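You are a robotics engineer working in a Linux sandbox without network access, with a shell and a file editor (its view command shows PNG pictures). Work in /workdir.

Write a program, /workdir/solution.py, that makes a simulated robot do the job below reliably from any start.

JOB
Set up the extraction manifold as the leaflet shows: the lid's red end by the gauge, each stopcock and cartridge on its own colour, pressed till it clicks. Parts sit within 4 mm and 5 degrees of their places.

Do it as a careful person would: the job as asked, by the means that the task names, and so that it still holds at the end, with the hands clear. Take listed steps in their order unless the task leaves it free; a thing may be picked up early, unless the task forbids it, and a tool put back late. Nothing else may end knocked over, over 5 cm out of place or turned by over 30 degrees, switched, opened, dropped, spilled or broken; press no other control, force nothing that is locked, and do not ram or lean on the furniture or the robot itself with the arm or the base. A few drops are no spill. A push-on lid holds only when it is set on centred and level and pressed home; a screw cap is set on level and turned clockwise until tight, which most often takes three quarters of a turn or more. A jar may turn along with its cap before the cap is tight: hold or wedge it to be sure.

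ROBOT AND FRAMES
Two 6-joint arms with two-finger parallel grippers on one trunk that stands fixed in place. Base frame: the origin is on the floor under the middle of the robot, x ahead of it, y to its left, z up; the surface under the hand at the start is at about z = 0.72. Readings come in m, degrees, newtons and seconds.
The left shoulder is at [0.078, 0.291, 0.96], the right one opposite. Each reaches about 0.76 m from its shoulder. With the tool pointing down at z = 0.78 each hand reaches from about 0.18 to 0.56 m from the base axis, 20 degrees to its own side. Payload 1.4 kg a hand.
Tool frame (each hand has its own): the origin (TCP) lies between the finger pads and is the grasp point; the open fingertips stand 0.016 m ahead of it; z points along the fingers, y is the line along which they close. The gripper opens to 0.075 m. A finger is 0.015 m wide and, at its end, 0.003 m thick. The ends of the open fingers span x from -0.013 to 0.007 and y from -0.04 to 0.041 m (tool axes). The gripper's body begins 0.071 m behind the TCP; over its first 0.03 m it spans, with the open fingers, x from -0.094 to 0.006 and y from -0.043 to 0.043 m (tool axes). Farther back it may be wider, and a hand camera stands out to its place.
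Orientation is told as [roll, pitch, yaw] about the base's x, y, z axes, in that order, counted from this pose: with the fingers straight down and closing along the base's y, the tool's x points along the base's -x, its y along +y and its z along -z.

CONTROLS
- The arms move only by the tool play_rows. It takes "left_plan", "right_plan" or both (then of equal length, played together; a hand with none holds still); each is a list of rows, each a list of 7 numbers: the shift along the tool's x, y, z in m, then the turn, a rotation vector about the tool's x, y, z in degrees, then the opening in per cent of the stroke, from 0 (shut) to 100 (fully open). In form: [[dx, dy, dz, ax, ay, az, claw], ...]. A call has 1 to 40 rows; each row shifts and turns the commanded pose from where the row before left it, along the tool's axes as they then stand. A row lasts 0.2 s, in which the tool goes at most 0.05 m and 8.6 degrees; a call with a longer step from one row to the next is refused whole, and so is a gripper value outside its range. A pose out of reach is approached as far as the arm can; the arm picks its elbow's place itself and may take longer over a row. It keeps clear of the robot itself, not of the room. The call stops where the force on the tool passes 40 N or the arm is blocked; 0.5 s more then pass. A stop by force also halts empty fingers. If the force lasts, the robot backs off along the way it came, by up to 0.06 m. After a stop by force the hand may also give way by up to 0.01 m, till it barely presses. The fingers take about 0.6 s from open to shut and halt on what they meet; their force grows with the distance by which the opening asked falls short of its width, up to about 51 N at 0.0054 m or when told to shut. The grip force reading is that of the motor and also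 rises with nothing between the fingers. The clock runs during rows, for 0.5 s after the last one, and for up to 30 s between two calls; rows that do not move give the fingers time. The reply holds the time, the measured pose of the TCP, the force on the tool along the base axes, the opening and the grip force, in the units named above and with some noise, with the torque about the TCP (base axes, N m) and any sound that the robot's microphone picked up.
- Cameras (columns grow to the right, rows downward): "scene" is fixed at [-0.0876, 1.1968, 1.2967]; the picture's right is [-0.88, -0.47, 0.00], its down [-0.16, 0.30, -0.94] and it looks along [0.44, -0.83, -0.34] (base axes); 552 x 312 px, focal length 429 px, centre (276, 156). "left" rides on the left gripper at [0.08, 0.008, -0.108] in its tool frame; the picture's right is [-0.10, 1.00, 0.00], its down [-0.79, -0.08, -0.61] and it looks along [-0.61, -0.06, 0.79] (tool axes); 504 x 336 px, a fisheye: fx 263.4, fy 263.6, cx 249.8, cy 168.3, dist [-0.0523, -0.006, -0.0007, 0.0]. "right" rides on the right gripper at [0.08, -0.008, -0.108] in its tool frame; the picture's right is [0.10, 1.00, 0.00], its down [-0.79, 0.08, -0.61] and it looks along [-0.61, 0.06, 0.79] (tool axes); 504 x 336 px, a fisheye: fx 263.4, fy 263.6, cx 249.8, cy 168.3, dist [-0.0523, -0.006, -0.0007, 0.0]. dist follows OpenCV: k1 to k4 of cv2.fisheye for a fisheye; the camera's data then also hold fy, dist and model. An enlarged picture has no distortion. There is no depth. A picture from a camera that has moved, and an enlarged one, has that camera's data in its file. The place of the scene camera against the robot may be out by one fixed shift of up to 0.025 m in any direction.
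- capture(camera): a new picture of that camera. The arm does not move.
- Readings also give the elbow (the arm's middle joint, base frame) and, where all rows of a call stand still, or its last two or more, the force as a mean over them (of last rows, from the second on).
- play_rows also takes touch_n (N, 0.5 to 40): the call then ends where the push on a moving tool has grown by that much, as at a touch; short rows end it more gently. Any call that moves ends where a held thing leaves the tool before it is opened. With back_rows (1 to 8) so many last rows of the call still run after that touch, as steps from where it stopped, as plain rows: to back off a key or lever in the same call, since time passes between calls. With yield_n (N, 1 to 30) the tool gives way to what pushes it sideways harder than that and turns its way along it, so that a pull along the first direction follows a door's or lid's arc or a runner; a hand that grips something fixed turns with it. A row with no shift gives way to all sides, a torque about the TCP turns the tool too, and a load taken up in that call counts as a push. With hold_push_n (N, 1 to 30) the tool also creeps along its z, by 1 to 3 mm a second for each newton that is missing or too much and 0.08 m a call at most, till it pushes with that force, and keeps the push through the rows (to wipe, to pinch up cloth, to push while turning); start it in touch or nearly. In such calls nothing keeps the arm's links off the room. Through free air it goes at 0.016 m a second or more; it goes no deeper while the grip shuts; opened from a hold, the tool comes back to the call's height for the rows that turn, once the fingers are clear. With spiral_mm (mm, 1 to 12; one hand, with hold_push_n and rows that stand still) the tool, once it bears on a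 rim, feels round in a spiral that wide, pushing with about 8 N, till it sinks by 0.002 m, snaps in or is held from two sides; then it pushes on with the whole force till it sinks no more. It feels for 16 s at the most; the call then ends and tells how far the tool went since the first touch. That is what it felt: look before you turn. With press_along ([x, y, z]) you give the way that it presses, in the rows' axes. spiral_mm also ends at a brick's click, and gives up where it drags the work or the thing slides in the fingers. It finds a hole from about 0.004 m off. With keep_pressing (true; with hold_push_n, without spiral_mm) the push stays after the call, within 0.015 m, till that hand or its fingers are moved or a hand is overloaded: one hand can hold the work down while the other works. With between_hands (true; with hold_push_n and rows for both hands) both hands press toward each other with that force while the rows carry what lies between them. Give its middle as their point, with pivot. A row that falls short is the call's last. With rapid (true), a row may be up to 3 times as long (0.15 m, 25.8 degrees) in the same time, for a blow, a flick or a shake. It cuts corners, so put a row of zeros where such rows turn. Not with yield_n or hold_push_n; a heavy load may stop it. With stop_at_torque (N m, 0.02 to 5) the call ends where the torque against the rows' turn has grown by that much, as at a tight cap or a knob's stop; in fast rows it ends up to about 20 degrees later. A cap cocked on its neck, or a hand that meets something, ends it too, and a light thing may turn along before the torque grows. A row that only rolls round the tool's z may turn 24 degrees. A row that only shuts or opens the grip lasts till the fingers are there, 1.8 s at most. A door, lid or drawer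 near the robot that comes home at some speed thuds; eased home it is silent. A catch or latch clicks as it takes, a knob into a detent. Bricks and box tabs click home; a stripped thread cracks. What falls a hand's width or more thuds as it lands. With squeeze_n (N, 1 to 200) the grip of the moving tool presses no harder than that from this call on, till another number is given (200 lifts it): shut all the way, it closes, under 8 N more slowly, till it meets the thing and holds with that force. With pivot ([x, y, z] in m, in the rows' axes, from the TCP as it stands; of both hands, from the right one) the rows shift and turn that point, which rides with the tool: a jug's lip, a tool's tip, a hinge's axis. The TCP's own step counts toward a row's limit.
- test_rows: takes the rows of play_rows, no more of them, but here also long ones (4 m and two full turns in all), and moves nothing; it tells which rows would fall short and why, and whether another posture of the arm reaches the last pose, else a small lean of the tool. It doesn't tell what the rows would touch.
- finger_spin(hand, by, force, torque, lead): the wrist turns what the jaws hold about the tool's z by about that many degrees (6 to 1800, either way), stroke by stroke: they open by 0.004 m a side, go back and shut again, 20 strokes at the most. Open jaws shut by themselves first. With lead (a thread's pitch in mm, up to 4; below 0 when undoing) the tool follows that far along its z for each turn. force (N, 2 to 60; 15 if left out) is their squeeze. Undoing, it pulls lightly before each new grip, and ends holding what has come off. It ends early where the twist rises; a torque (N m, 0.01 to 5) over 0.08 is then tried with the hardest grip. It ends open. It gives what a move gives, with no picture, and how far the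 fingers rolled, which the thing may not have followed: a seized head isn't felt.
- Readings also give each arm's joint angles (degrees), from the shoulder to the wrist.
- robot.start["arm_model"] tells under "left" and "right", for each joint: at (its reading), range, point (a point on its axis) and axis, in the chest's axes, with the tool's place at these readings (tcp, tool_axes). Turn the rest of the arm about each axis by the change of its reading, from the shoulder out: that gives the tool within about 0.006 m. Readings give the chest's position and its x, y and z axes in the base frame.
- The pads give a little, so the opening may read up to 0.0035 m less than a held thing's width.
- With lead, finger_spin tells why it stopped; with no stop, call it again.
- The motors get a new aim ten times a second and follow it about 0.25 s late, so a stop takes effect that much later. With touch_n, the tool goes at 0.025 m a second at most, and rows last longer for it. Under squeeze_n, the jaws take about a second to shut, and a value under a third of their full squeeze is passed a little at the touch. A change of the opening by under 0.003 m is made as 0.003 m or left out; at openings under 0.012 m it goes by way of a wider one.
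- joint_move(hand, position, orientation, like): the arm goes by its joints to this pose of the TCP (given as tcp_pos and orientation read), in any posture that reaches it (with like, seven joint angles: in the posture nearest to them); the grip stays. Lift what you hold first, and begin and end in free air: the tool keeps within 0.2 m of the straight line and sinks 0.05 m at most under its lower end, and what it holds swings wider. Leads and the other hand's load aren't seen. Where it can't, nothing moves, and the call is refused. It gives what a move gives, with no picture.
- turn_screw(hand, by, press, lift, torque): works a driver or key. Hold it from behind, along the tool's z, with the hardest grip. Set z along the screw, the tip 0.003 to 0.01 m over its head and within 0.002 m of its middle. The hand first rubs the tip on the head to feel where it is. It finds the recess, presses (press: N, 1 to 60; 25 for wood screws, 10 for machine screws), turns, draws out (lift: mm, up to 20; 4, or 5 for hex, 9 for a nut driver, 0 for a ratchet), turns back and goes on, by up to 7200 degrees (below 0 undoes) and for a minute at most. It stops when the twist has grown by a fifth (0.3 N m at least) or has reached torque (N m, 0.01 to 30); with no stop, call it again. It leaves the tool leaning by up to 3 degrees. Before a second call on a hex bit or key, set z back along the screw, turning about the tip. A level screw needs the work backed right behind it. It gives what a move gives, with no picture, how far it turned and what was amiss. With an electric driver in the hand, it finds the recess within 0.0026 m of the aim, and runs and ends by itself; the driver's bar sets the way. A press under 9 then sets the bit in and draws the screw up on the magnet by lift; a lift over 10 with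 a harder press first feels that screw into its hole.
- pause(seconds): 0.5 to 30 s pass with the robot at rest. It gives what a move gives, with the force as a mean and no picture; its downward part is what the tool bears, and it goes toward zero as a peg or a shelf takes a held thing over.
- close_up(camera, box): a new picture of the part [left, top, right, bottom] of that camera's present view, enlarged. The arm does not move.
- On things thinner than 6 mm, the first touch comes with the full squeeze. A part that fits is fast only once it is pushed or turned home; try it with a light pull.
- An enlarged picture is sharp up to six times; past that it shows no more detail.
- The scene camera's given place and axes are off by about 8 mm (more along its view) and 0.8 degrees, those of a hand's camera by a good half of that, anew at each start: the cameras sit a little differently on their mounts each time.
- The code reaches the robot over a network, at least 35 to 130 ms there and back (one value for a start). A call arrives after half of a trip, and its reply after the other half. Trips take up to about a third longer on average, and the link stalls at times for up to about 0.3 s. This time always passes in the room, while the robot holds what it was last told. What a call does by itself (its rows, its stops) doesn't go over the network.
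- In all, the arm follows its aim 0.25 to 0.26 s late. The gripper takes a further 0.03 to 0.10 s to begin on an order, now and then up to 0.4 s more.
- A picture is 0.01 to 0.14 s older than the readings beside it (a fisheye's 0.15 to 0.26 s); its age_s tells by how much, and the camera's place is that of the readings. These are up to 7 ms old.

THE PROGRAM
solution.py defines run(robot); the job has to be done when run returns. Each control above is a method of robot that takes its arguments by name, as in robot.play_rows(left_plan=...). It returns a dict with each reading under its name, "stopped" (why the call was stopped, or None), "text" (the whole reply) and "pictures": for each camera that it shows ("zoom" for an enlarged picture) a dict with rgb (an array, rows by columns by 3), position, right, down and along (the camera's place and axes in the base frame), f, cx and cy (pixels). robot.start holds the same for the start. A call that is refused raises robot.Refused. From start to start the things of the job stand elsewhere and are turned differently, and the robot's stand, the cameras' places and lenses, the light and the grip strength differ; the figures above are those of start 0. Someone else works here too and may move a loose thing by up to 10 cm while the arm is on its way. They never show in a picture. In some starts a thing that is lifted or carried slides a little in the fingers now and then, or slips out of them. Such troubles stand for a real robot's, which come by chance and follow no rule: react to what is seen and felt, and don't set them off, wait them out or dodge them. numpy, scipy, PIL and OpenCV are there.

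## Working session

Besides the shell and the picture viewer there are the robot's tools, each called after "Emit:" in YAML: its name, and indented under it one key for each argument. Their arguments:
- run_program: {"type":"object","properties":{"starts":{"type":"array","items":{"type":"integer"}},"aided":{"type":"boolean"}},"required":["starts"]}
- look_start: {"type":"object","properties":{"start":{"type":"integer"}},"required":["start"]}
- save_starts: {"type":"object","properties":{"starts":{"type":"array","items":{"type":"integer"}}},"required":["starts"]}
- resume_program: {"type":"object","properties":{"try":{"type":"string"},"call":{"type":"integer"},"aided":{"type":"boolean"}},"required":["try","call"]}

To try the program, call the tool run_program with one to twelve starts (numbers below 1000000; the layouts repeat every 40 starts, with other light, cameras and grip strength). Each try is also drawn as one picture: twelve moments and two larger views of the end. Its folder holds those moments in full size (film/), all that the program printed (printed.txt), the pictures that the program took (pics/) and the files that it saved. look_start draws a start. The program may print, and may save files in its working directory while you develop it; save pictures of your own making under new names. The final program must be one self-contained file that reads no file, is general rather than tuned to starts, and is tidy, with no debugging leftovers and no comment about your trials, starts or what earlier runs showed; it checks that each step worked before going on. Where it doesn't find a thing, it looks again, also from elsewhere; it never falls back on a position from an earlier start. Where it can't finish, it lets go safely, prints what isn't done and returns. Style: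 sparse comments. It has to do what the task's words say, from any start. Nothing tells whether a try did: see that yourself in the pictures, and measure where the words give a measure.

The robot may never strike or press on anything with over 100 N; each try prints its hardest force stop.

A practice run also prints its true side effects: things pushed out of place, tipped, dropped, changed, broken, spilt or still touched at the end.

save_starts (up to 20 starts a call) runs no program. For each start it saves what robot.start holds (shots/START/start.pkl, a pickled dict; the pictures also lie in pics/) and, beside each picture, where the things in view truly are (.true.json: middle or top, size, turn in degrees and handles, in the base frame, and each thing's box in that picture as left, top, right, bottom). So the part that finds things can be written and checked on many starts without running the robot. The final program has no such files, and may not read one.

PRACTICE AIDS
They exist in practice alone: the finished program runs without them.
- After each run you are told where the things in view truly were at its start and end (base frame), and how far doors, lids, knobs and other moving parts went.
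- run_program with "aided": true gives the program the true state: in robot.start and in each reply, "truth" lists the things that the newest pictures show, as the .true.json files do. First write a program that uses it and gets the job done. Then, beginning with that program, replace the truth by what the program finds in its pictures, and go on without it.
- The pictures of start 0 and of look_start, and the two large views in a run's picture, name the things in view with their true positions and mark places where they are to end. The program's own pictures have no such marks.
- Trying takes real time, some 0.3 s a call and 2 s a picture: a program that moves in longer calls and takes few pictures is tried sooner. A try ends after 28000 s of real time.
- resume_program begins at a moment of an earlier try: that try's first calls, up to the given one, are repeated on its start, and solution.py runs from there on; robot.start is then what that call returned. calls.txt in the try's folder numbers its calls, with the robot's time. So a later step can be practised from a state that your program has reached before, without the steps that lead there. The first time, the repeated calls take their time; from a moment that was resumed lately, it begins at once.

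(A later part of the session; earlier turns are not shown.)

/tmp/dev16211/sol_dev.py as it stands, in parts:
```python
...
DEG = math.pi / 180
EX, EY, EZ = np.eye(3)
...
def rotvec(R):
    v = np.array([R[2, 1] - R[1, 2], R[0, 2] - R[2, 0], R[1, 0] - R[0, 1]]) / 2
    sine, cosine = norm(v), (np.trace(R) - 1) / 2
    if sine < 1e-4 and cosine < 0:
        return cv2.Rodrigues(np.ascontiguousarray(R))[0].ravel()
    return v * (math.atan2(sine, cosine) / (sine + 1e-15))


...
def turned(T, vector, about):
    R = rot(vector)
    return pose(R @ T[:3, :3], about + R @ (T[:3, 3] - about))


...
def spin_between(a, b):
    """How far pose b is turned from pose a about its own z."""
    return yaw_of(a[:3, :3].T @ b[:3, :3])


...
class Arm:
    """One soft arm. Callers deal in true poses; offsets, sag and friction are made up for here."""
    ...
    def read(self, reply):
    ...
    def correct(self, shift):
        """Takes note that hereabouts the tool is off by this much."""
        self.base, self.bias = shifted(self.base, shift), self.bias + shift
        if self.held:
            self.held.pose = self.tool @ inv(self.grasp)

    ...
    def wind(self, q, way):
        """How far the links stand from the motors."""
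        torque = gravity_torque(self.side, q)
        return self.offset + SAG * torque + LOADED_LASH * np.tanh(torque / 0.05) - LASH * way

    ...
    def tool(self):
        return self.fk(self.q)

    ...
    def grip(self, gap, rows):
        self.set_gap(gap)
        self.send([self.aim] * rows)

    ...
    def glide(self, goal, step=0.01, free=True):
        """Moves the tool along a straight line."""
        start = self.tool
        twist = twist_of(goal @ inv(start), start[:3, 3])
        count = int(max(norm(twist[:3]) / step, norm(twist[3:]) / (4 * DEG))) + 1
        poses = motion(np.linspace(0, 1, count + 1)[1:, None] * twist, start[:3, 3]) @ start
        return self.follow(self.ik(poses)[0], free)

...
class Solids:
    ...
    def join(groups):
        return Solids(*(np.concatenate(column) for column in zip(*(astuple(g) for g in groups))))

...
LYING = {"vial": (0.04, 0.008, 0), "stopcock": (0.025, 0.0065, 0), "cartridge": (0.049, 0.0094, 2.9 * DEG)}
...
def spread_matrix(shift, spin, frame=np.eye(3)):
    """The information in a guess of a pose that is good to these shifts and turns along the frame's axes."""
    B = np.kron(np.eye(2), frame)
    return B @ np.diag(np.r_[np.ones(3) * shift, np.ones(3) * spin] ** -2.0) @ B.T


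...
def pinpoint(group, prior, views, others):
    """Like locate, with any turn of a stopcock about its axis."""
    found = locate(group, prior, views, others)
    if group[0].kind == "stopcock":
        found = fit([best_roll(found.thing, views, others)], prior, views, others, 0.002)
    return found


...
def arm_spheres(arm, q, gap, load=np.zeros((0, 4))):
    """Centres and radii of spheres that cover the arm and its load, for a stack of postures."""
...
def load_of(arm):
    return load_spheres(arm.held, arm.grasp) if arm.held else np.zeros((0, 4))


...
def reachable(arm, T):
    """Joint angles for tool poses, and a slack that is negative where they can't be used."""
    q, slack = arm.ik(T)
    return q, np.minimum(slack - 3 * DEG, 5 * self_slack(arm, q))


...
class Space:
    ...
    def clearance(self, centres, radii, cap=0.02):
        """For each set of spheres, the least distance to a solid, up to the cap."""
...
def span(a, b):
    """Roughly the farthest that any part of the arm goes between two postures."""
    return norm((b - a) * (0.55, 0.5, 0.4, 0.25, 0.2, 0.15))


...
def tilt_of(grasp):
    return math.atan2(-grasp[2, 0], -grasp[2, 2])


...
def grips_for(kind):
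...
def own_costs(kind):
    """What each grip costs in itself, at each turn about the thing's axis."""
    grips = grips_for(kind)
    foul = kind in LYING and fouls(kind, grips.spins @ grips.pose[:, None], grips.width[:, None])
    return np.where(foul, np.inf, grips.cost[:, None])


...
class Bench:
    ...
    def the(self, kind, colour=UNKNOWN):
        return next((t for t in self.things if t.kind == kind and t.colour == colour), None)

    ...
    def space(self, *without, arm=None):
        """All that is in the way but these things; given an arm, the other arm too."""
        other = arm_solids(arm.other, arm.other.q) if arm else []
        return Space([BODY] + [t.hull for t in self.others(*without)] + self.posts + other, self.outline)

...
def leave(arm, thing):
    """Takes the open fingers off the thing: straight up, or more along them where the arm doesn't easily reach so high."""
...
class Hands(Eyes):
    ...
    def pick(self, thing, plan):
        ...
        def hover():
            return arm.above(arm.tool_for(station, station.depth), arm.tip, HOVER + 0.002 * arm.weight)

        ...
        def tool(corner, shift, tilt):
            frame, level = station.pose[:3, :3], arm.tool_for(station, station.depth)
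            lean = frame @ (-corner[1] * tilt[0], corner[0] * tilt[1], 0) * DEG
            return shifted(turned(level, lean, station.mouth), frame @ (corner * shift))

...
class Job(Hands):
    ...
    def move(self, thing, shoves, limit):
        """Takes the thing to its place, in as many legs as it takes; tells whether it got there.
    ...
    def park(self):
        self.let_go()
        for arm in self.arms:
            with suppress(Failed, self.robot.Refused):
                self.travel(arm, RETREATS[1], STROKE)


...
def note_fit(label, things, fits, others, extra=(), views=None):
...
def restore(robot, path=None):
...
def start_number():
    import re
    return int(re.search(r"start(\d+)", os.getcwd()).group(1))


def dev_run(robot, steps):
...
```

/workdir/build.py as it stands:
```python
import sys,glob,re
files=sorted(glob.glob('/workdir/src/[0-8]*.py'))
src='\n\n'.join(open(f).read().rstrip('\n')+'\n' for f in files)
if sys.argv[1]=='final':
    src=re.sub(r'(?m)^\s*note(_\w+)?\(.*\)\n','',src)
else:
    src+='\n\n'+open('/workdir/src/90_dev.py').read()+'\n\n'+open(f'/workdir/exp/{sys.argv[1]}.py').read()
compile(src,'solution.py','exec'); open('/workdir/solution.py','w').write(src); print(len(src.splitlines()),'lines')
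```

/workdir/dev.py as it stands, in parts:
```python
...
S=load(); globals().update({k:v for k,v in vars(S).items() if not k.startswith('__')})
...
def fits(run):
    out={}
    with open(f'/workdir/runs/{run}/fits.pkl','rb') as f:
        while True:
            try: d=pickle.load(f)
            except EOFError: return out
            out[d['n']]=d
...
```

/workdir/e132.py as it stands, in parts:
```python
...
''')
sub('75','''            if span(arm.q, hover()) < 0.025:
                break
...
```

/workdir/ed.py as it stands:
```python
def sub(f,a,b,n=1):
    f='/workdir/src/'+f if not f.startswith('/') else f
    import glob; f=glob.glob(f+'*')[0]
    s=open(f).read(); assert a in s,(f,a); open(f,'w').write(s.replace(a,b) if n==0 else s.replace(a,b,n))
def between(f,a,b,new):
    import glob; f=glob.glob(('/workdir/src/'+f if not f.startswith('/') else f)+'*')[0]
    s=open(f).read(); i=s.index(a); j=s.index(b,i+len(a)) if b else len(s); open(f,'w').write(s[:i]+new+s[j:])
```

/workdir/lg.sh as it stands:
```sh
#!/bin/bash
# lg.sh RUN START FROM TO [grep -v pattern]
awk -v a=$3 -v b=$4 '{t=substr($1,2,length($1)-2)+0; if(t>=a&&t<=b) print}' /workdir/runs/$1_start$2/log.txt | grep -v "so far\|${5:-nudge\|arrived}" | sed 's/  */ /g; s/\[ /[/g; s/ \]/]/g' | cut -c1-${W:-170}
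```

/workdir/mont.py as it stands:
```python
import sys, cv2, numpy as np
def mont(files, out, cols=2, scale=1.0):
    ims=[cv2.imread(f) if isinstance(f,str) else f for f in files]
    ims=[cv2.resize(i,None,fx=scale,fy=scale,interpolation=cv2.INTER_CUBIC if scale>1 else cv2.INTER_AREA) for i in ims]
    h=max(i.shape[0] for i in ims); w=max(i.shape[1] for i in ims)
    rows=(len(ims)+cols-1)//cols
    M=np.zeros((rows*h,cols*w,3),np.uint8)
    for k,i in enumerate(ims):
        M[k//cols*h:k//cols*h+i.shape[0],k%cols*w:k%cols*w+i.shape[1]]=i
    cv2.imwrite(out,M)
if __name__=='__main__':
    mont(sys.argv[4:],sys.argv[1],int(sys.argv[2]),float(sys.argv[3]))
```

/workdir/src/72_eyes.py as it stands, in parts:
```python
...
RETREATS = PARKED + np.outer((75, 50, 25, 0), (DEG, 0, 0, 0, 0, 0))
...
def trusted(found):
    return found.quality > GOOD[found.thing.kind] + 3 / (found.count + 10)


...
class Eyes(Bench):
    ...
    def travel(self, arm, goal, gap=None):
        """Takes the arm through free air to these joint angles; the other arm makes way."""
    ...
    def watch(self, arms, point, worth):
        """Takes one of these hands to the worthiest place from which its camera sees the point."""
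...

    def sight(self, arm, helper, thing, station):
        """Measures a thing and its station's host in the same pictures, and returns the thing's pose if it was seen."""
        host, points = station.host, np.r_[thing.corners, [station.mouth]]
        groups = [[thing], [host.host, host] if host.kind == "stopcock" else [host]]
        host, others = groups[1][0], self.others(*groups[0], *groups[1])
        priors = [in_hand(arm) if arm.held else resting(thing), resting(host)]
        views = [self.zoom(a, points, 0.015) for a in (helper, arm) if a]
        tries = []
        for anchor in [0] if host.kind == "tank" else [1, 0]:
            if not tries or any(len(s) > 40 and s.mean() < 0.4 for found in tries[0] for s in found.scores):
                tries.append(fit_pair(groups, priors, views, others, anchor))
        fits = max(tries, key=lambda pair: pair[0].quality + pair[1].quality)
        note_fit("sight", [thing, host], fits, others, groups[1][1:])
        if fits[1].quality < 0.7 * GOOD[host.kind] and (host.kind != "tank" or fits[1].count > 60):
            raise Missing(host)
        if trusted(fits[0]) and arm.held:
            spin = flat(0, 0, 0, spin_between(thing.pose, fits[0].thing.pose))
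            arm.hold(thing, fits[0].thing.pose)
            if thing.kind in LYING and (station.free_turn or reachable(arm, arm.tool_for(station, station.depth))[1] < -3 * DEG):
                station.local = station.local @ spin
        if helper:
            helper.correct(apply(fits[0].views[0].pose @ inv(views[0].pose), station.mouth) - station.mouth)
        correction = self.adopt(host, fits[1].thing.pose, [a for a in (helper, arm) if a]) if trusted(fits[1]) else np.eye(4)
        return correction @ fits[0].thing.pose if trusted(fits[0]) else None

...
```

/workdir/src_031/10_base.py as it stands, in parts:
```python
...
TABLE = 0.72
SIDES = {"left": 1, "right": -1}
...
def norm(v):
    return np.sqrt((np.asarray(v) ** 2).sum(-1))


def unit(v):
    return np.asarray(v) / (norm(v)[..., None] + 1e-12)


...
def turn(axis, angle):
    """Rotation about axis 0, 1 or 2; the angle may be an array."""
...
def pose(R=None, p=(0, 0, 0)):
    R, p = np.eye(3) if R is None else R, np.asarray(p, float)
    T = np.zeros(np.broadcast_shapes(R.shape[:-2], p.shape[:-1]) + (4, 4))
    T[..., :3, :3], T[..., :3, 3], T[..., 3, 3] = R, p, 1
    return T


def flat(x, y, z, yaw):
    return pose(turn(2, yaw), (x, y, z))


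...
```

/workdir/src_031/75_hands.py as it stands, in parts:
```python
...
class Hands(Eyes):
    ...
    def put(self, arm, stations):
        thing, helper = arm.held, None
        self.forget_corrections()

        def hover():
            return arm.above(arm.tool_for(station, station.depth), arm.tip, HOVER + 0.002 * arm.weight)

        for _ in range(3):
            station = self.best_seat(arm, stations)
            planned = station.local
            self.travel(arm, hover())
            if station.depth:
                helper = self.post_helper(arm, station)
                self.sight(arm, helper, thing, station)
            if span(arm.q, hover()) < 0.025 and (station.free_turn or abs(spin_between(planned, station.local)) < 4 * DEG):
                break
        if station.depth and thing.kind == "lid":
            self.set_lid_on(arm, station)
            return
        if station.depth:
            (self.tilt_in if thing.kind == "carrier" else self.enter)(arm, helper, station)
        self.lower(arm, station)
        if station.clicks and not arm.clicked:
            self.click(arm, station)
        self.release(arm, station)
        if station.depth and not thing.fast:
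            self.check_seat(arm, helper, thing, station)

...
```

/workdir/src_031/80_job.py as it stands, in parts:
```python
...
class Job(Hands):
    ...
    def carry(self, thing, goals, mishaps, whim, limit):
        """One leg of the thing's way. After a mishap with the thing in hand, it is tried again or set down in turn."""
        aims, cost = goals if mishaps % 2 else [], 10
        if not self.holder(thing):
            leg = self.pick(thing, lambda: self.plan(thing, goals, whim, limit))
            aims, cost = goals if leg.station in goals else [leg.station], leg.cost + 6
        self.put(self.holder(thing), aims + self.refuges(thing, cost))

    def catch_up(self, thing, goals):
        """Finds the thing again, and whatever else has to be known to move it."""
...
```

```bash
cd /workdir; ls runs/031_start86 | grep -v "^f[0-9]\|^cp_"; cat sm.py | head -30; ls runs/031_start86/film | head -20
```

```text
calls.txt
film
film.png
fits.pkl
log.txt
moves.pkl
pics
printed.txt
solution.py
# one line a thing: python3 sm.py RUN [starts]
import sys,glob,re
run=sys.argv[1]
for d in sorted(glob.glob(f'/workdir/runs/{run}_start*'),key=lambda d:int(re.search(r'start(\d+)',d).group(1))):
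    s=re.search(r'start(\d+)',d).group(1)
    if sys.argv[2:] and s not in sys.argv[2:]: continue
    out=[f'S{s}:']; pk=None; last=None
    try: L=open(d+'/log.txt').read().splitlines()
    except: print(s,'no log'); continue
    for l in L:
        m=re.match(r'\[(\d+)\] (\S+) ?(.*)',l)
        if not m:
            if 'Error' in l: out.append(' !!'+l[:80])
            continue
        t,k,r=m.groups(); w=r.split(); x=None
        if k=='==': x=' |'+''.join(a[0] for a in w)+'@'+t
        elif k=='leg': x=f" {w[0][0]}{float(w[3]):.0f}".replace('-0','0')
        elif k=='PECK': x='.'
        elif k=='tilting': x=','
        elif k=='shut': x='^'
        elif k=='SEATED': x='*'
        elif k=='CHECKPOINT': x='OK' if w[0]!='survey' else ''
        elif k in('TROUBLE','STUCK'): x=' ['+re.sub(r'\[.*|the |\w+ (stopcock|cartridge) |vial |carrier |lid ','',r).strip()[:22]+']'
        elif k.startswith('fit') and w[0]=='search': x='?'
        elif k=='SAYS' and 'snap' not in r and 'so far' not in r: x=' <'+r[:28]+'>'
        elif k=='cpu': x=f' END@{t} cpu{float(w[0]):.0f}'
        if x and not (x==last and len(x)>1): out.append(x)
        if x: last=x
    print(''.join(out)[:int(__import__('os').environ.get('W',900))])
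00_0s.png
01_66s.png
02_104s.png
03_168s.png
04_259s.png
05_358s.png
06_556s.png
07_722s.png
08_894s.png
09_1100s.png
10_1292s.png
11_1532s.png
```

```bash
cd /workdir; cat > t131.py <<'E'
from dev import *
TR={159:(1,-1,-1,0,0,1),85:(1,1,1,-1,1,-1),86:(-4,0,-18,-1,-2,0),88:(-1,-1,-21,-3,-17,-2),89:(-1,-90,0,0,-1,-1),52:(-1,1,-1,0,0,2),53:(-9,0,0,-1,0,-1),54:(-1,-1,1,0,-1,2),55:(1,1,0,0,1,0),56:(43,-2,-1,0,-1,0),57:(-1,-2,-1,-1,1,1),58:(2,0,1,1,1,0)}
def legs():
  for s,tr in TR.items():
    F=fits(f'031_start{s}')
    for c in range(6):
        seq=[d for d in F.values() if d['thing'][0]['kind']=='stopcock' and d['thing'][0]['colour']==c and d['found'] and d['label']!='search']
        k=max(i for i,d in enumerate(seq) if d['label']=='hold')
        seq=seq[k:]
        sp=np.array([spin_between(d['thing'][0]['pose'],d['found'][0]['pose'])/DEG for d in seq])
        cum=np.r_[0,np.cumsum(sp)]; err=cum-cum[-1]-tr[c]   # belief - truth
        yield s,c,seq,err
if __name__=='__main__':
    for s,c,seq,err in legs():
        if abs(err).max()>4.5: print(s,c,'up' if seq[0]['thing'][0]['pose'][2,2]>.7 else 'ly',err.round().astype(int),[d['n'] for d in seq])
    E=np.array([e[:3] for *_,e in legs()]); print(np.percentile(abs(E),[50,75,90,95],axis=0))
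E
python3 t131.py
```

```text
159 1 up [-7  0  1] [78, 79]
85 0 up [ 6 -1 -1] [62, 63]
85 1 up [23 20  0 -1 -1] [75, 76, 77, 78]
85 2 up [-6 -6 -1] [88, 89]
86 2 ly [-2  1  4 18 17 18] [87, 88, 89, 90, 91]
88 2 up [-3  0 -4 17  0 21] [100, 101, 102, 103, 104]
88 3 ly [ 21  20   5 -17   3 -15   3   3] [137, 138, 139, 140, 141, 142, 143]
88 4 ly [10 11 11 -4 11 17] [110, 111, 112, 113, 114]
89 1 ly [ 87  88 100  90] [75, 76, 77]
89 2 up [-7 -1  0] [86, 87]
52 3 up [3 7 0 0] [92, 93, 94]
52 5 up [-5 -7 -4 -2 -2] [113, 114, 115, 116]
53 0 up [13 11 11  9] [68, 69, 70]
53 1 up [-6 -1  0] [83, 84]
56 0 up [ 13  20  16  56  15  -6 -11 -27 -43] [67, 68, 69, 70, 71, 72, 73, 74]
57 1 up [-10   2   2   2] [76, 77, 78]
58 0 up [16 17 -2 -4 -2] [66, 67, 68, 69]
58 1 up [10 12 -2  0] [78, 79, 80]
58 3 up [-32 -32  -1  -1] [98, 99, 100]
[[ 1.66  1.21  1.  ]
 [ 3.58  2.41  1.54]
 [10.   11.39  3.47]
 [18.3  19.74  7.56]]
```

```bash
cd /workdir; cat > exp/tw.py <<'E'
def twist(job, colour, angles):
    thing = job.the("stopcock", colour)
    goals = job.goals(thing)
    plain_rise = Arm.rise

    class Done(Exception):
        pass

    def hold(arm, t, place):
        raise Done

    old, Arm.hold = Arm.hold, hold
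    legs = []

    def plan():
        legs.append(job.plan(thing, goals[:1], 0, 9))
        return legs[-1]
    try:
        job.pick(thing, plan)
    except Done:
        pass
    Arm.hold = old
    arm = legs[-1].arm
    start = arm.tool
    for a in angles:
        arm.glide(turned(start, a * DEG * EZ, thing.centre))
        r = arm.reply
        print(a, "turned", (rotvec(arm.tool[:3, :3] @ start[:3, :3].T) / DEG).round(1), r[arm.side + "_ft_torque"], r[arm.side + "_ft_force"], re.findall("heard.*", r["text"]))
    arm.grip(0.024, 4)
    leave(arm, thing)
    job.park()


def run(robot):
    def steps(job):
        s = start_number()
        if s == 89:
            twist(job, 1, (5, 10, 15, 20, 30, 40))
        if s == 86:
            twist(job, 2, (6, 12, 18))
        if s == 88:
            for t in job.the("stopcock", 5), job.the("cartridge", 3):
                print(t, job.move(t, 0, 5))
    dev_run(robot, steps)
E
python3 build.py tw
```

```text
3221 lines
```

Emit:
resume_program:
  try: "031_start89"
  call: 475

```text
start 89: the program ran to its end; ended at 775 s after 24 calls; force stops 0; side effects: none; picture: runs/032_start89/film.png
truly, at the start (base frame, m): vacuum tank middle [0.507, -0.055, 0.779], turned -90.0 degrees; vial carrier middle [0.556, 0.214, 0.753], turned -81.0 degrees; collection vial middle [0.312, 0.306, 0.773], turned -93.0 degrees; collection vial middle [0.309, 0.266, 0.773], turned -93.0 degrees; collection vial middle [0.307, 0.226, 0.773], turned -93.0 degrees; collection vial middle [0.305, 0.186, 0.773], turned -93.0 degrees; collection vial middle [0.303, 0.146, 0.773], turned -93.0 degrees; collection vial middle [0.3, 0.106, 0.773], turned -93.0 degrees; manifold lid middle [0.683, -0.378, 0.736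], turned 90.0 degrees; red stopcock middle [0.335, -0.328, 0.726], turned -3.0 degrees; orange stopcock middle [0.346, -0.071, 0.726], turned 66.0 degrees; yellow stopcock middle [0.393, -0.516, 0.728], turned -86.0 degrees; green stopcock middle [0.403, -0.308, 0.726], turned 151.0 degrees; blue stopcock middle [0.408, -0.159, 0.726], turned 48.0 degrees; purple stopcock middle [0.365, -0.385, 0.749], turned -90.0 degrees; red cartridge middle [0.517, -0.307, 0.729], turned -15.0 degrees
truly, at the end (base frame, m): vacuum tank middle [0.507, -0.055, 0.779], turned -90.0 degrees; vial carrier middle [0.518, -0.066, 0.762], turned -90.0 degrees; collection vial middle [0.519, -0.152, 0.78], turned -159.0 degrees; collection vial middle [0.519, 0.023, 0.78], turned -165.0 degrees; collection vial middle [0.519, -0.013, 0.78], turned -136.0 degrees; collection vial middle [0.519, -0.048, 0.78], turned -136.0 degrees; collection vial middle [0.519, -0.083, 0.78], turned -136.0 degrees; collection vial middle [0.518, -0.118, 0.78], turned -128.0 degrees; manifold lid middle [0.518, -0.064, 0.846], turned -90.0 degrees; red stopcock middle [0.515, 0.023, 0.874], turned -91.0 degrees; orange stopcock middle [0.518, -0.009, 0.874], turned -180.0 degrees; yellow stopcock middle [0.393, -0.516, 0.728], turned -86.0 degrees; green stopcock middle [0.403, -0.308, 0.726], turned 151.0 degrees; blue stopcock middle [0.408, -0.159, 0.726], turned 48.0 degrees; purple stopcock middle [0.365, -0.385, 0.749], turned -90.0 degrees; red cartridge middle [0.515, -0.306, 0.728], turned -14.0 degrees
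5 turned [ 0.1 -0.2  4.1] [-0.03, 0.08, -0.2] [5.9, 5.2, 0.3] []
10 turned [-0.3 -0.1  9.8] [-0.07, 0.09, -0.1] [5.7, 5.7, -0.3] []
15 turned [-0.2 -0.2 15. ] [-0.13, 0.1, -0.13] [5.6, 4.7, -0.3] []
20 turned [-0.1 -0.1 19.3] [-0.05, 0.02, -0.21] [4.6, 4.3, 0.6] []
30 turned [ 0.4  0.4 28.3] [0.02, -0.06, -0.45] [-1.9, -0.1, -2.3] []
40 turned [ 0.4  0.3 38.7] [0.01, -0.07, -0.25] [-7.3, -4.1, 0.4] []
```

```bash
cd /workdir; R=runs; python3 mont.py v/b.png 6 0.62 $R/031_start86/f087_hold0.jpg $R/031_start86/f089_sight[01].jpg $R/031_start88/f100_hold0.jpg $R/031_start88/f102_sight[01].jpg $R/031_start88/f110_hold0.jpg $R/031_start88/f113_sight[01].jpg $R/031_start56/f067_hold0.jpg $R/031_start56/f069_sight[01].jpg $R/031_start88/f108_spot0.jpg $R/031_start88/f109_spot1.jpg $R/031_start56/f066_spot1.jpg $R/031_start56/f064_sight0.jpg $R/031_start56/f073_sight[01].jpg
```

```text
(no output)
```

Emit:
resume_program:
  try: "031_start88"
  call: 681

```text
start 88: the program ran to its end; ended at 1433 s after 234 calls; force stops 0; side effects: none; picture: runs/033_start88/film.png
truly, at the start (base frame, m): vacuum tank middle [0.597, -0.048, 0.779], turned 94.0 degrees; vial carrier middle [0.56, 0.324, 0.753], turned 16.0 degrees; collection vial middle [0.376, 0.308, 0.773], turned -89.0 degrees; collection vial middle [0.377, 0.268, 0.773], turned -89.0 degrees; collection vial middle [0.378, 0.228, 0.773], turned -89.0 degrees; collection vial middle [0.378, 0.188, 0.773], turned -89.0 degrees; collection vial middle [0.379, 0.148, 0.773], turned -89.0 degrees; collection vial middle [0.379, 0.108, 0.773], turned -89.0 degrees; manifold lid middle [0.7, -0.388, 0.736], turned -85.0 degrees; red stopcock middle [0.368, -0.349, 0.728], turned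 -34.0 degrees; orange stopcock middle [0.383, -0.158, 0.728], turned -61.0 degrees; yellow stopcock middle [0.415, -0.425, 0.749], turned -90.0 degrees; green stopcock middle [0.372, -0.309, 0.728], turned -48.0 degrees; blue stopcock middle [0.345, -0.263, 0.728], turned 74.0 degrees; purple stopcock middle [0.363, -0.47, 0.726], turned 35.0 degrees; red cartridge middle [0.516, -0.273, 0.763], turned -96.0 degrees
truly, at the end (base frame, m): vacuum tank middle [0.597, -0.048, 0.779], turned 94.0 degrees; vial carrier middle [0.584, -0.041, 0.762], turned -86.0 degrees; collection vial middle [0.578, 0.046, 0.78], turned -101.0 degrees; collection vial middle [0.589, -0.128, 0.78], turned -168.0 degrees; collection vial middle [0.588, -0.094, 0.78], turned -86.0 degrees; collection vial middle [0.58, 0.012, 0.78], turned -145.0 degrees; manifold lid middle [0.585, -0.038, 0.846], turned 94.0 degrees; red stopcock middle [0.594, -0.126, 0.874], turned 94.0 degrees; orange stopcock middle [0.591, -0.091, 0.874], turned 93.0 degrees; yellow stopcock middle [0.589, -0.057, 0.874], turned 73.0 degrees; green stopcock middle [0.367, -0.303, 0.726], turned 132.0 degrees; blue stopcock middle [0.584, 0.013, 0.874], turned 77.0 degrees; purple stopcock middle [0.582, 0.049, 0.874], turned 92.0 degrees; red cartridge middle [0.516, -0.273, 0.763], turned -96.0 degrees; orange cartridge middle [0.503, -0.393, 0.763], turned -96.0 degrees; yellow cartridge middle [0.479, -0.22, 0.729], turned 66.0 degrees
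purple stopcock True
green cartridge False
```

View /workdir/v/b.png

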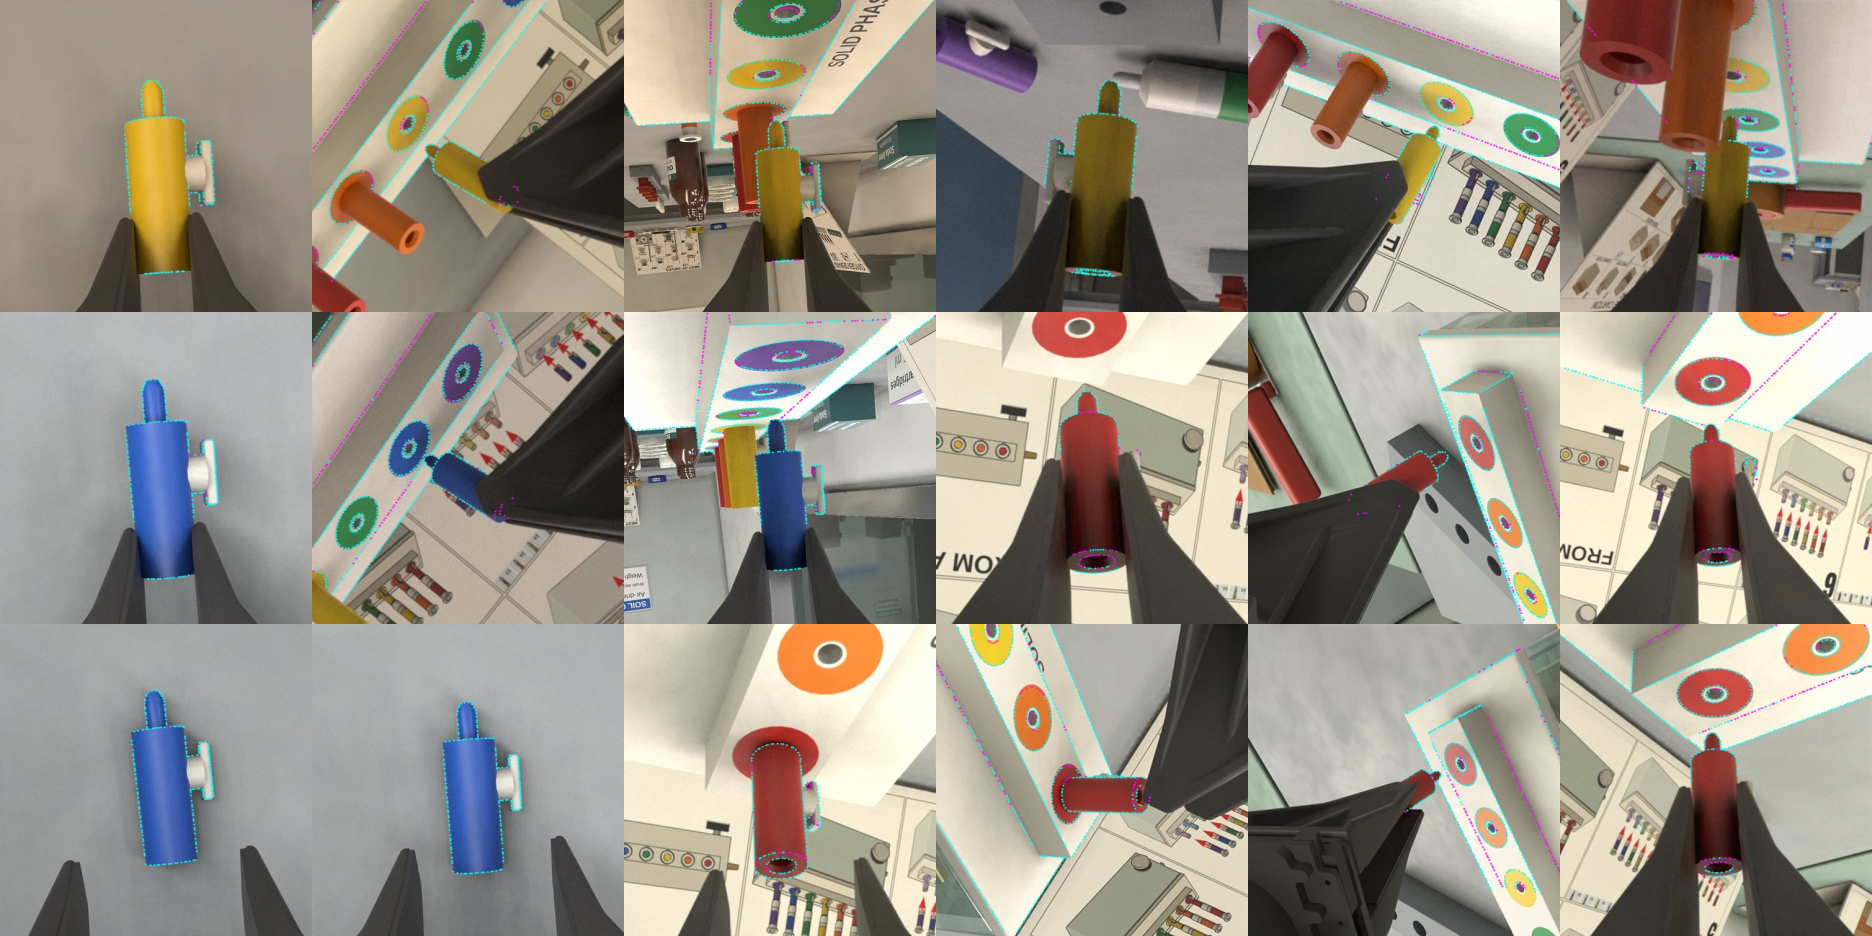

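```bash
cd /workdir; ./lg.sh 033 88 1100 1260 "nudge\|arrived\|travel\|aimed\|press" | head -30
```

```text
[1124] fit1 spot purple stopcock q0.02 [0.19 -0.06 -0.06] [38.03 -62.59 1.13]
[1124] TROUBLE the purple stopcock is not where it was [0.34 -0.48 0.73]
[1124] watch right -0.3704
[1129] watch right -0.258
[1133] watch right -0.2657
[1136] fit2 search purple stopcock q0.62 0.58/27 0.64/28 0.75/30 [45.72 -87.9 -0.32] [8.98 -11.57 13.36]
[1136] leg right 10.22 tilt 90 [12.17 -3.26 36.5] w0.013 to lid [0.56 0.04 0.85]
[1141] fit3 spot purple stopcock q0.67 [0.47 1.11 0.38] [-7.09 6.74 -0.28]
[1141] fit4 beside green cartridge q0.75 [0.05 -0.96 -0.46] [29. -7.63 1.37]
[1141] fit5 beside purple cartridge q0.29 [-53.57 -277.6 0.19] [43.43 12.07 -119.57]
[1143] fit6 spot purple stopcock q0.67 0.69/214 0.67/212 [0.1 -0.33 0.03] [-1.79 1.92 -0.06]
[1154] shut 0.0119 [-4.07 0. -4.33] -0.8641
[1155] fit7 hold purple stopcock q0.67 [-1.86 2.25 4.69] [6.83 1.31 -0.05]
[1155] seat 1.487 lid 82.5 0
[1168] watch left 0.1958
[1173] fit8 sight purple stopcock q0.62 0.61/98 0.67/113 [0.12 0.03 0.13] [-0.25 -0.07 -46.11]
[1173] fit8 sight lid q0.73 0.71/543 0.89/83 [3.29 -1.15 0.45] [0.03 -0.15 0.32]
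[1178] fit9 sight purple stopcock q0.47 0.43/128 0.70/28 [7.51 -1.42 7.8] [0.82 -0.13 5.07]
[1178] fit9 sight lid q0.65 0.67/536 0.59/165 [6.19 -2.47 4.95] [0.26 0.1 0.1]
[1186] dipped [-0.84 0.32 1.45]
[1187] PECK stopcock lid 0 [-0.34 0.74 -1.31]
[1189] fit10 sight purple stopcock q0.39 0.38/139 0.47/33 [1.31 -0.22 1.72] [0.11 0.72 1.31]
[1189] fit10 sight lid q0.68 0.70/524 0.62/158 [0.24 -1.94 1.24] [-0.01 0.05 -0.19]
[1192] fit11 sight purple stopcock q0.39 0.40/140 0.45/22 [0.67 -0.5 0.56] [-0.79 -0.46 -1.06]
[1192] fit11 sight lid q0.67 0.69/530 0.64/158 [1.25 0.75 0.75] [0.16 0.09 0.38]
[1196] dipped [0.11 0.12 1.2]
[1198] PECK stopcock lid 1 [1.01 -0.55 -1.19]
[1200] fit12 sight purple stopcock q0.43 0.40/131 0.54/56 [-1.91 0.68 -1.97] [0.43 0.71 1.13]
[1200] fit12 sight lid q0.67 0.69/455 0.63/144 [-3.03 -0.65 -1.89] [-0.37 0.1 -0.45]
[1205] dipped [1.53 0.17 1.77]
```

```bash
cd /workdir; R=runs/033_start88; python3 mont.py v/b.png 5 0.7 $R/f004_beside0.jpg $R/f006_spot1.jpg $R/f007_hold0.jpg $R/f008_sight[01].jpg $R/f009_sight[01].jpg $R/f010_sight[01].jpg;  ./lg.sh 033 88 1200 1460 "nudge\|arrived\|travel\|aimed\|press\|sight lid\|dipped\|watch" | head -50
```

```text
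[1200] fit12 sight purple stopcock q0.43 0.40/131 0.54/56 [-1.91 0.68 -1.97] [0.43 0.71 1.13]
[1207] PECK stopcock lid 2 [2.82 0.76 -0.51]
[1208] fit13 sight purple stopcock q0.39 0.40/138 0.39/20 [1.2 -0.44 1.18] [-0.26 -0.98 -1.98]
[1215] fit14 sight purple stopcock q0.36 0.37/142 0.40/14 [1.53 0.31 1.91] [1.89 0.68 1.29]
[1226] PECK stopcock lid 3 [-0.73 1.45 0.24]
[1227] fit15 sight purple stopcock q0.38 0.40/145 0.30/14 [-0.16 0.04 -0.12] [-0.23 -0.08 -0.52]
[1231] fit16 sight purple stopcock q0.36 0.36/142 0.46/14 [0.05 0. 0.05] [0.39 0.24 0.8]
[1239] PECK stopcock lid 4 [1.51 2.28 -1.22]
[1240] fit17 sight purple stopcock q0.28 0.26/89 0.33/66 [-2.9 -0.14 -3.64] [3.06 0.42 -143.14]
[1248] fit18 sight purple stopcock q0.36 0.37/138 0.40/19 [0.11 -0.76 -0.38] [-0.41 -0.75 -0.45]
[1254] PECK stopcock lid 5 [1.11 -1.36 -0.45]
[1256] fit19 sight purple stopcock q0.38 0.39/137 0.42/13 [-0.81 0.83 -0.36] [0.46 0.87 1.27]
[1261] fit20 sight purple stopcock q0.36 0.36/140 0.48/14 [0.55 -0.01 0.45] [-0.05 -0.43 -0.8]
[1266] PECK stopcock lid 6 [0.26 2.79 -0.88]
[1268] fit21 sight purple stopcock q0.39 0.38/138 0.45/50 [-1.8 -0.08 -1.67] [-1.15 0.96 1.98]
[1274] fit22 sight purple stopcock q0.41 0.39/137 0.52/48 [0.42 -0.15 0.47] [-0.23 0.2 1.13]
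[1285] PECK stopcock lid 7 [2.65 -0.66 0.2]
[1286] fit23 sight purple stopcock q0.40 0.41/136 0.49/13 [0.81 0.02 0.64] [0.57 -0.99 -2.24]
[1289] fit24 sight purple stopcock q0.34 0.35/138 0.39/14 [0.48 -0.06 0.31] [-0.03 -0.63 -0.44]
[1300] PECK stopcock lid 8 [3.03 2.01 -1.38]
[1301] fit25 sight purple stopcock q0.42 0.44/133 0.42/24 [-2.06 0.13 -2.15] [-0.96 0.18 -0.7]
[1308] fit26 sight purple stopcock q0.35 0.36/142 0.35/14 [1.84 0.04 1.99] [1.11 0.06 0.79]
[1318] PECK stopcock lid 9 [-1.86 -0.72 0.49]
[1320] fit27 sight purple stopcock q0.38 0.39/141 0.39/50 [-0.6 -0.03 -0.27] [-0.35 1.31 2.54]
[1328] fit28 sight purple stopcock q0.36 0.38/137 0.33/15 [0.37 -0.1 0.28] [0.1 -0.57 -0.83]
[1338] PECK stopcock lid 10 [1.97 3.46 -0.12]
[1340] fit29 sight purple stopcock q0.43 0.42/137 0.55/27 [-1. 0.05 -0.71] [-0.26 1.16 1.78]
[1347] fit30 sight purple stopcock q0.39 0.37/139 0.45/66 [-0.03 0.07 -0.36] [-0.49 -0.58 -0.59]
[1357] PECK stopcock lid 11 [0.41 -1.68 0.48]
[1357] TROUBLE the purple stopcock did not go in [0.57 0.04 0.88]
[1358] seat 10.18 None 120 0
[1367] lowered [1.77 2.2 -3.52]
[1370] leave 0 -0.05 -0.1 -0.3 -2
[1372] leg right 7.288 tilt 90 [8.66 5. 36.5] w0.013 to lid [0.57 0.04 0.85]
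[1374] fit31 spot purple stopcock q0.70 [-7.3 -6.22 0.54] [11.2 6.56 2.81]
[1374] fit32 beside purple cartridge q0.34 [-59.03 227.23 -0.03] [21.43 29.61 -44.6]
[1374] leg left 7.121 tilt 90 [9.66 2.59 36.5] w0.013 to lid [0.57 0.04 0.85]
[1385] fit33 spot purple stopcock q0.80 [-2.18 0.12 1.15] [0.3 0.43 -0.2]
[1385] fit34 beside purple cartridge q0.31 [-59.15 227.38 0.02] [21.14 29.84 -43.93]
[1387] fit35 spot purple stopcock q0.81 0.82/208 0.81/204 [0.19 0.27 0.15] [-0.05 0.03 0.03]
[1394] shut 0.0112 [-0.7 -0. -1.45] -0.03561
[1395] fit36 hold purple stopcock q0.83 [-1.57 -0.72 0.06] [-2.09 -0.72 -0.09]
[1395] seat 5.919 lid 0 0
[1408] fit37 sight purple stopcock q0.69 0.69/96 0.72/136 [-0.03 -0.08 -0.02] [0.53 0.32 -0.12]
[1413] fit38 sight purple stopcock q0.67 0.63/94 0.73/130 [-0.16 0.05 -0.2] [0.23 0.05 0.88]
[1423] PECK stopcock lid 0 [-0.76 -0.02 -9.6]
[1427] SAYS heard: snap
[1430] leave 0 -0.05 -0.1 -0.3 -2
[1432] CHECKPOINT purple stopcock call 913 cpu 53 wall 1979
[1432] == green cartridge 0 5
```

View /workdir/v/b.png

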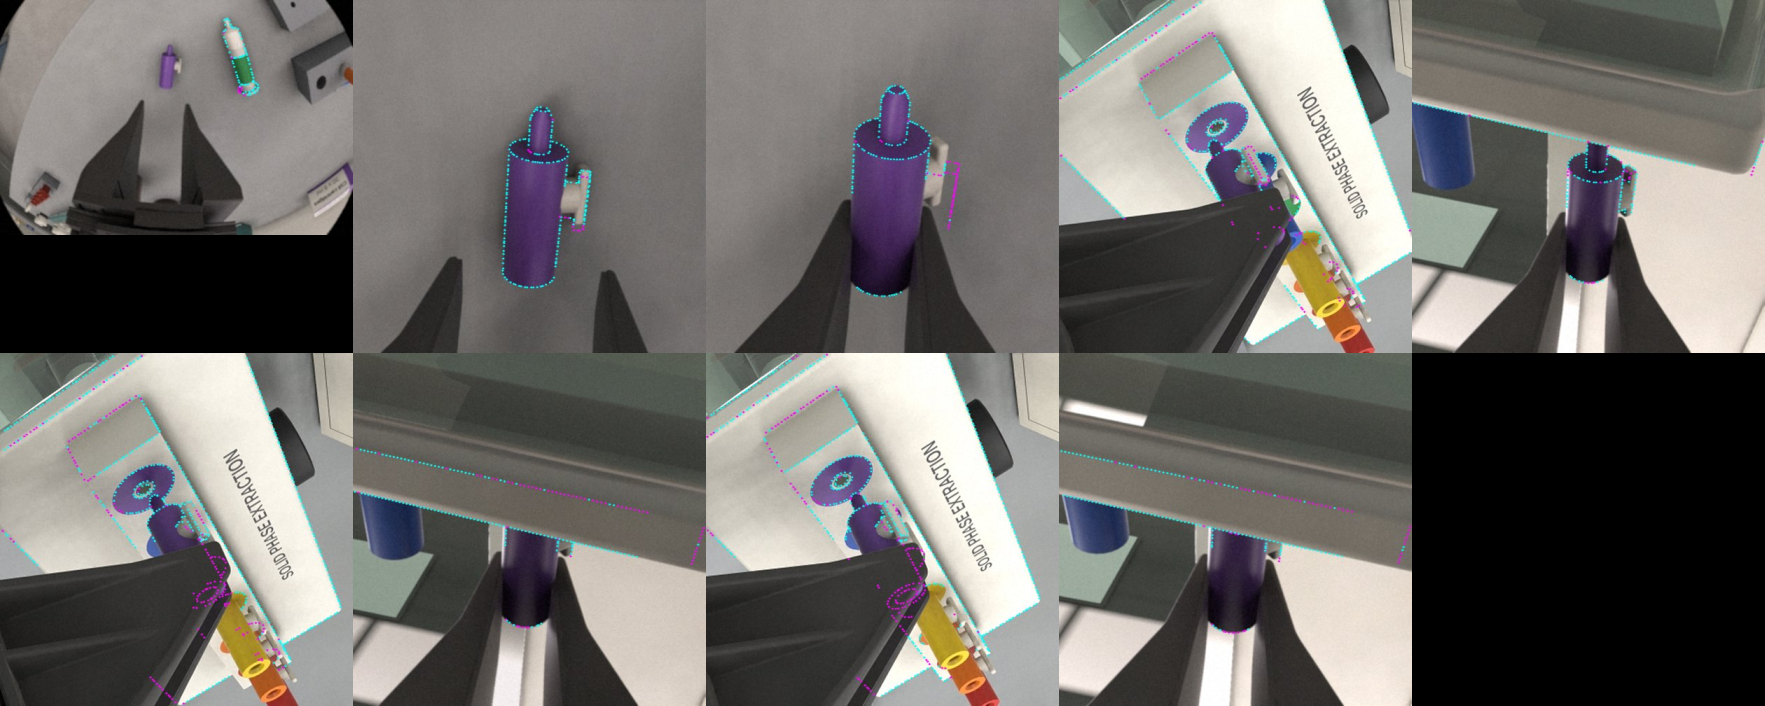

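```bash
cd /workdir; cat > t132.py <<'E'
import re,glob
n=0
for f in sorted(glob.glob('runs/02[2-9]_*/log.txt')+glob.glob('runs/03[01]*/log.txt')):
    L=open(f).read().splitlines(); t0=None; seq=[]
    for l in L:
        m=re.match(r'\[(\d+)\] (\S+) ?(.*)',l)
        if not m: continue
        t=int(m[1])
        if m[2]=='shut': t0=t; seq=[]; n+=1; gap=m[3].split()[0]
        elif m[2] in('travel','watch','aimed','dipped','PECK','press','seat','lowered','tilting'): seq.append(m[2][:2]+(m[3][0] if m[2]=='travel' else ''))
        if 'left the fingers' in l: print(f.split('/')[1],t,t-t0,gap,re.sub(r' +',' ',m[3]).replace('left the fingers',''),' '.join(seq[-7:]))
print(n)
E
python3 t132.py
```

```text
023_start21 610 7 0.0122 the stopcock  [0.36 0.06 0.89] se trl trr
023_start22 423 1 0.0286 the lid  [0.64 0.02 0.81] 
023_start25 1145 24 0.0119 the stopcock  [ 0.34 -0.07 0.74] trl trr wa trl se trl trr
027_start228 130 2 0.0296 the lid  [ 0.71 -0.18 0.82] 
028_start34 378 7 0.0277 the lid  [ 0.65 -0.19 0.91] se trl trr
030_start44 632 1 0.0092 the stopcock  [ 0.39 -0.06 0.74] 
030_start79 987 10 0.0108 the stopcock  [ 0.39 -0.24 0.85] se trl trr
031_start88 466 8 0.029 the lid  [ 0.67 -0.38 0.9 ] se trl trr
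031_start88 510 6 0.029 the lid  [ 0.68 -0.38 0.94] se trr
031_start88 550 2 0.0297 the lid  [ 0.68 -0.37 0.8 ] 
1766
```

```bash
cd /workdir; grep -n "SIDES =\|def spin_between" -A3 src/10_base.py | head -12; cat > e137.py <<'E'
from ed import *
sub('72','''    def sight(self, arm, helper, thing, station):''','''    def show_handle(self, arm):
        """Holds a stopcock up to the other hand's camera, to see how it is turned in the fingers."""
        thing, side = arm.held, SIDES[arm.side]
        x, y, azimuth, elevation, roll = np.array(list(product(
            (0.38, 0.46), (0, 0.12), np.array([70, 100, 130]) * DEG, np.array([20, 45]) * DEG, np.arange(0, 360, 15) * DEG))).T
        R = turn(2, -side * azimuth) @ turn(1, -elevation) @ turn(0, roll) @ turn(2, math.pi / 2)
        q, slack = reachable(arm, pose(R, np.c_[x, side * y, 0 * x + TABLE + 0.25]) @ arm.grasp)
        q = q[(slack > 3 * DEG) & (self.space(thing).clearance(*arm_spheres(arm, q, arm.gap, load_of(arm)), 0.04) > 0.03)]
        if not len(q):
            return
        with suppress(Barred):
            self.travel(arm, q[span(q, arm.q).argmin()])
            if self.watch([arm.other], thing.centre, lambda way: -unit(way) @ thing.pose[:3, 1] - 2 * norm(way)):
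                prior = spread_matrix(0.005, (0.04, 0.04, 0.3), thing.pose[:3, :3])
                found = pinpoint([thing], prior, [self.zoom(arm.other, thing.corners, 0.015)], [])
                note_fit("show", [thing], [found], [])
                if trusted(found):
                    arm.hold(thing, thing.pose @ flat(0, 0, 0, spin_between(thing.pose, found.thing.pose)))

    def sight(self, arm, helper, thing, station):''')
between('72','''            spin = flat(0, 0, 0, spin_between(thing.pose, fits[0].thing.pose))''','''        if helper:
            helper.correct''','''            spin = spin_between(thing.pose, fits[0].thing.pose) if thing.kind in LYING else 0
            arm.hold(thing, fits[0].thing.pose @ flat(0, 0, 0, -spin))
''')
sub('75','''            planned = station.local
''','')
sub('75','''            if span(arm.q, hover()) < 0.025 and (station.free_turn or abs(spin_between(planned, station.local)) < 4 * DEG):''','''            if span(arm.q, hover()) < 0.025:''')
sub('80','''leg.cost + 6
''','''leg.cost + 6
            if thing.kind == "stopcock" and leg.station is goals[0]:
                self.show_handle(leg.arm)
''')
E
PYTHONPATH=/workdir python3 e137.py; cat > t133.py <<'E'
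from dev import *
# is there a posture for every grip, and a view that faces the handle?
cp=sorted(glob.glob('runs/031_start86/cp_*.pkl'),key=lambda s:float(s.split('_')[-1][:-4]))
J=restore(None,[c for c in cp if float(c.split('_')[-1][:-4])<=830][-1])
G=grips_for('stopcock'); t=J.the('stopcock',5); own=own_costs('stopcock')
S.note=lambda *a:None
res=[]
def go(arm,q,gap=None): arm.motor=q-arm.wind(q,arm.way); arm.correct(0)
J.go=go
class Done(Exception): pass
def zoom(a,p,m):
    eye=(a.tool@a.mount)[:3,3]; res.append((-unit(eye-t.centre)@t.pose[:3,1],norm(eye-t.centre))); raise Done
J.zoom=zoom
rng=np.random.default_rng(0); t0=time.time()
for k in range(60):
    g,f=rng.integers(len(G.pose)),rng.integers(48)
    if not np.isfinite(own[g,f]) or G.width[g]!=0.013: continue
    arm=J.arms[k%2]
    for a in J.arms: a.held=None; go(a,RETREATS[1])
    arm.held,arm.grasp,arm.gap=t,G.spins[f]@G.pose[g],0.012; arm.correct(0)
    try: J.show_handle(arm); print('none',tilt_of(arm.grasp)/DEG,f)
    except Done: pass
print(np.percentile(res,[0,10,50,100],axis=0),len(res),time.time()-t0)
E
python3 t133.py
```

```text
22:SIDES = {"left": 1, "right": -1}
23-
24-
25-class Failed(Exception):
--
120:def spin_between(a, b):
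121-    """How far pose b is turned from pose a about its own z."""
122-    return yaw_of(a[:3, :3].T @ b[:3, :3])
123-
[[0.8  0.2 ]
 [0.88 0.2 ]
 [0.98 0.27]
 [0.99 0.45]] 32 1.7872629165649414
```

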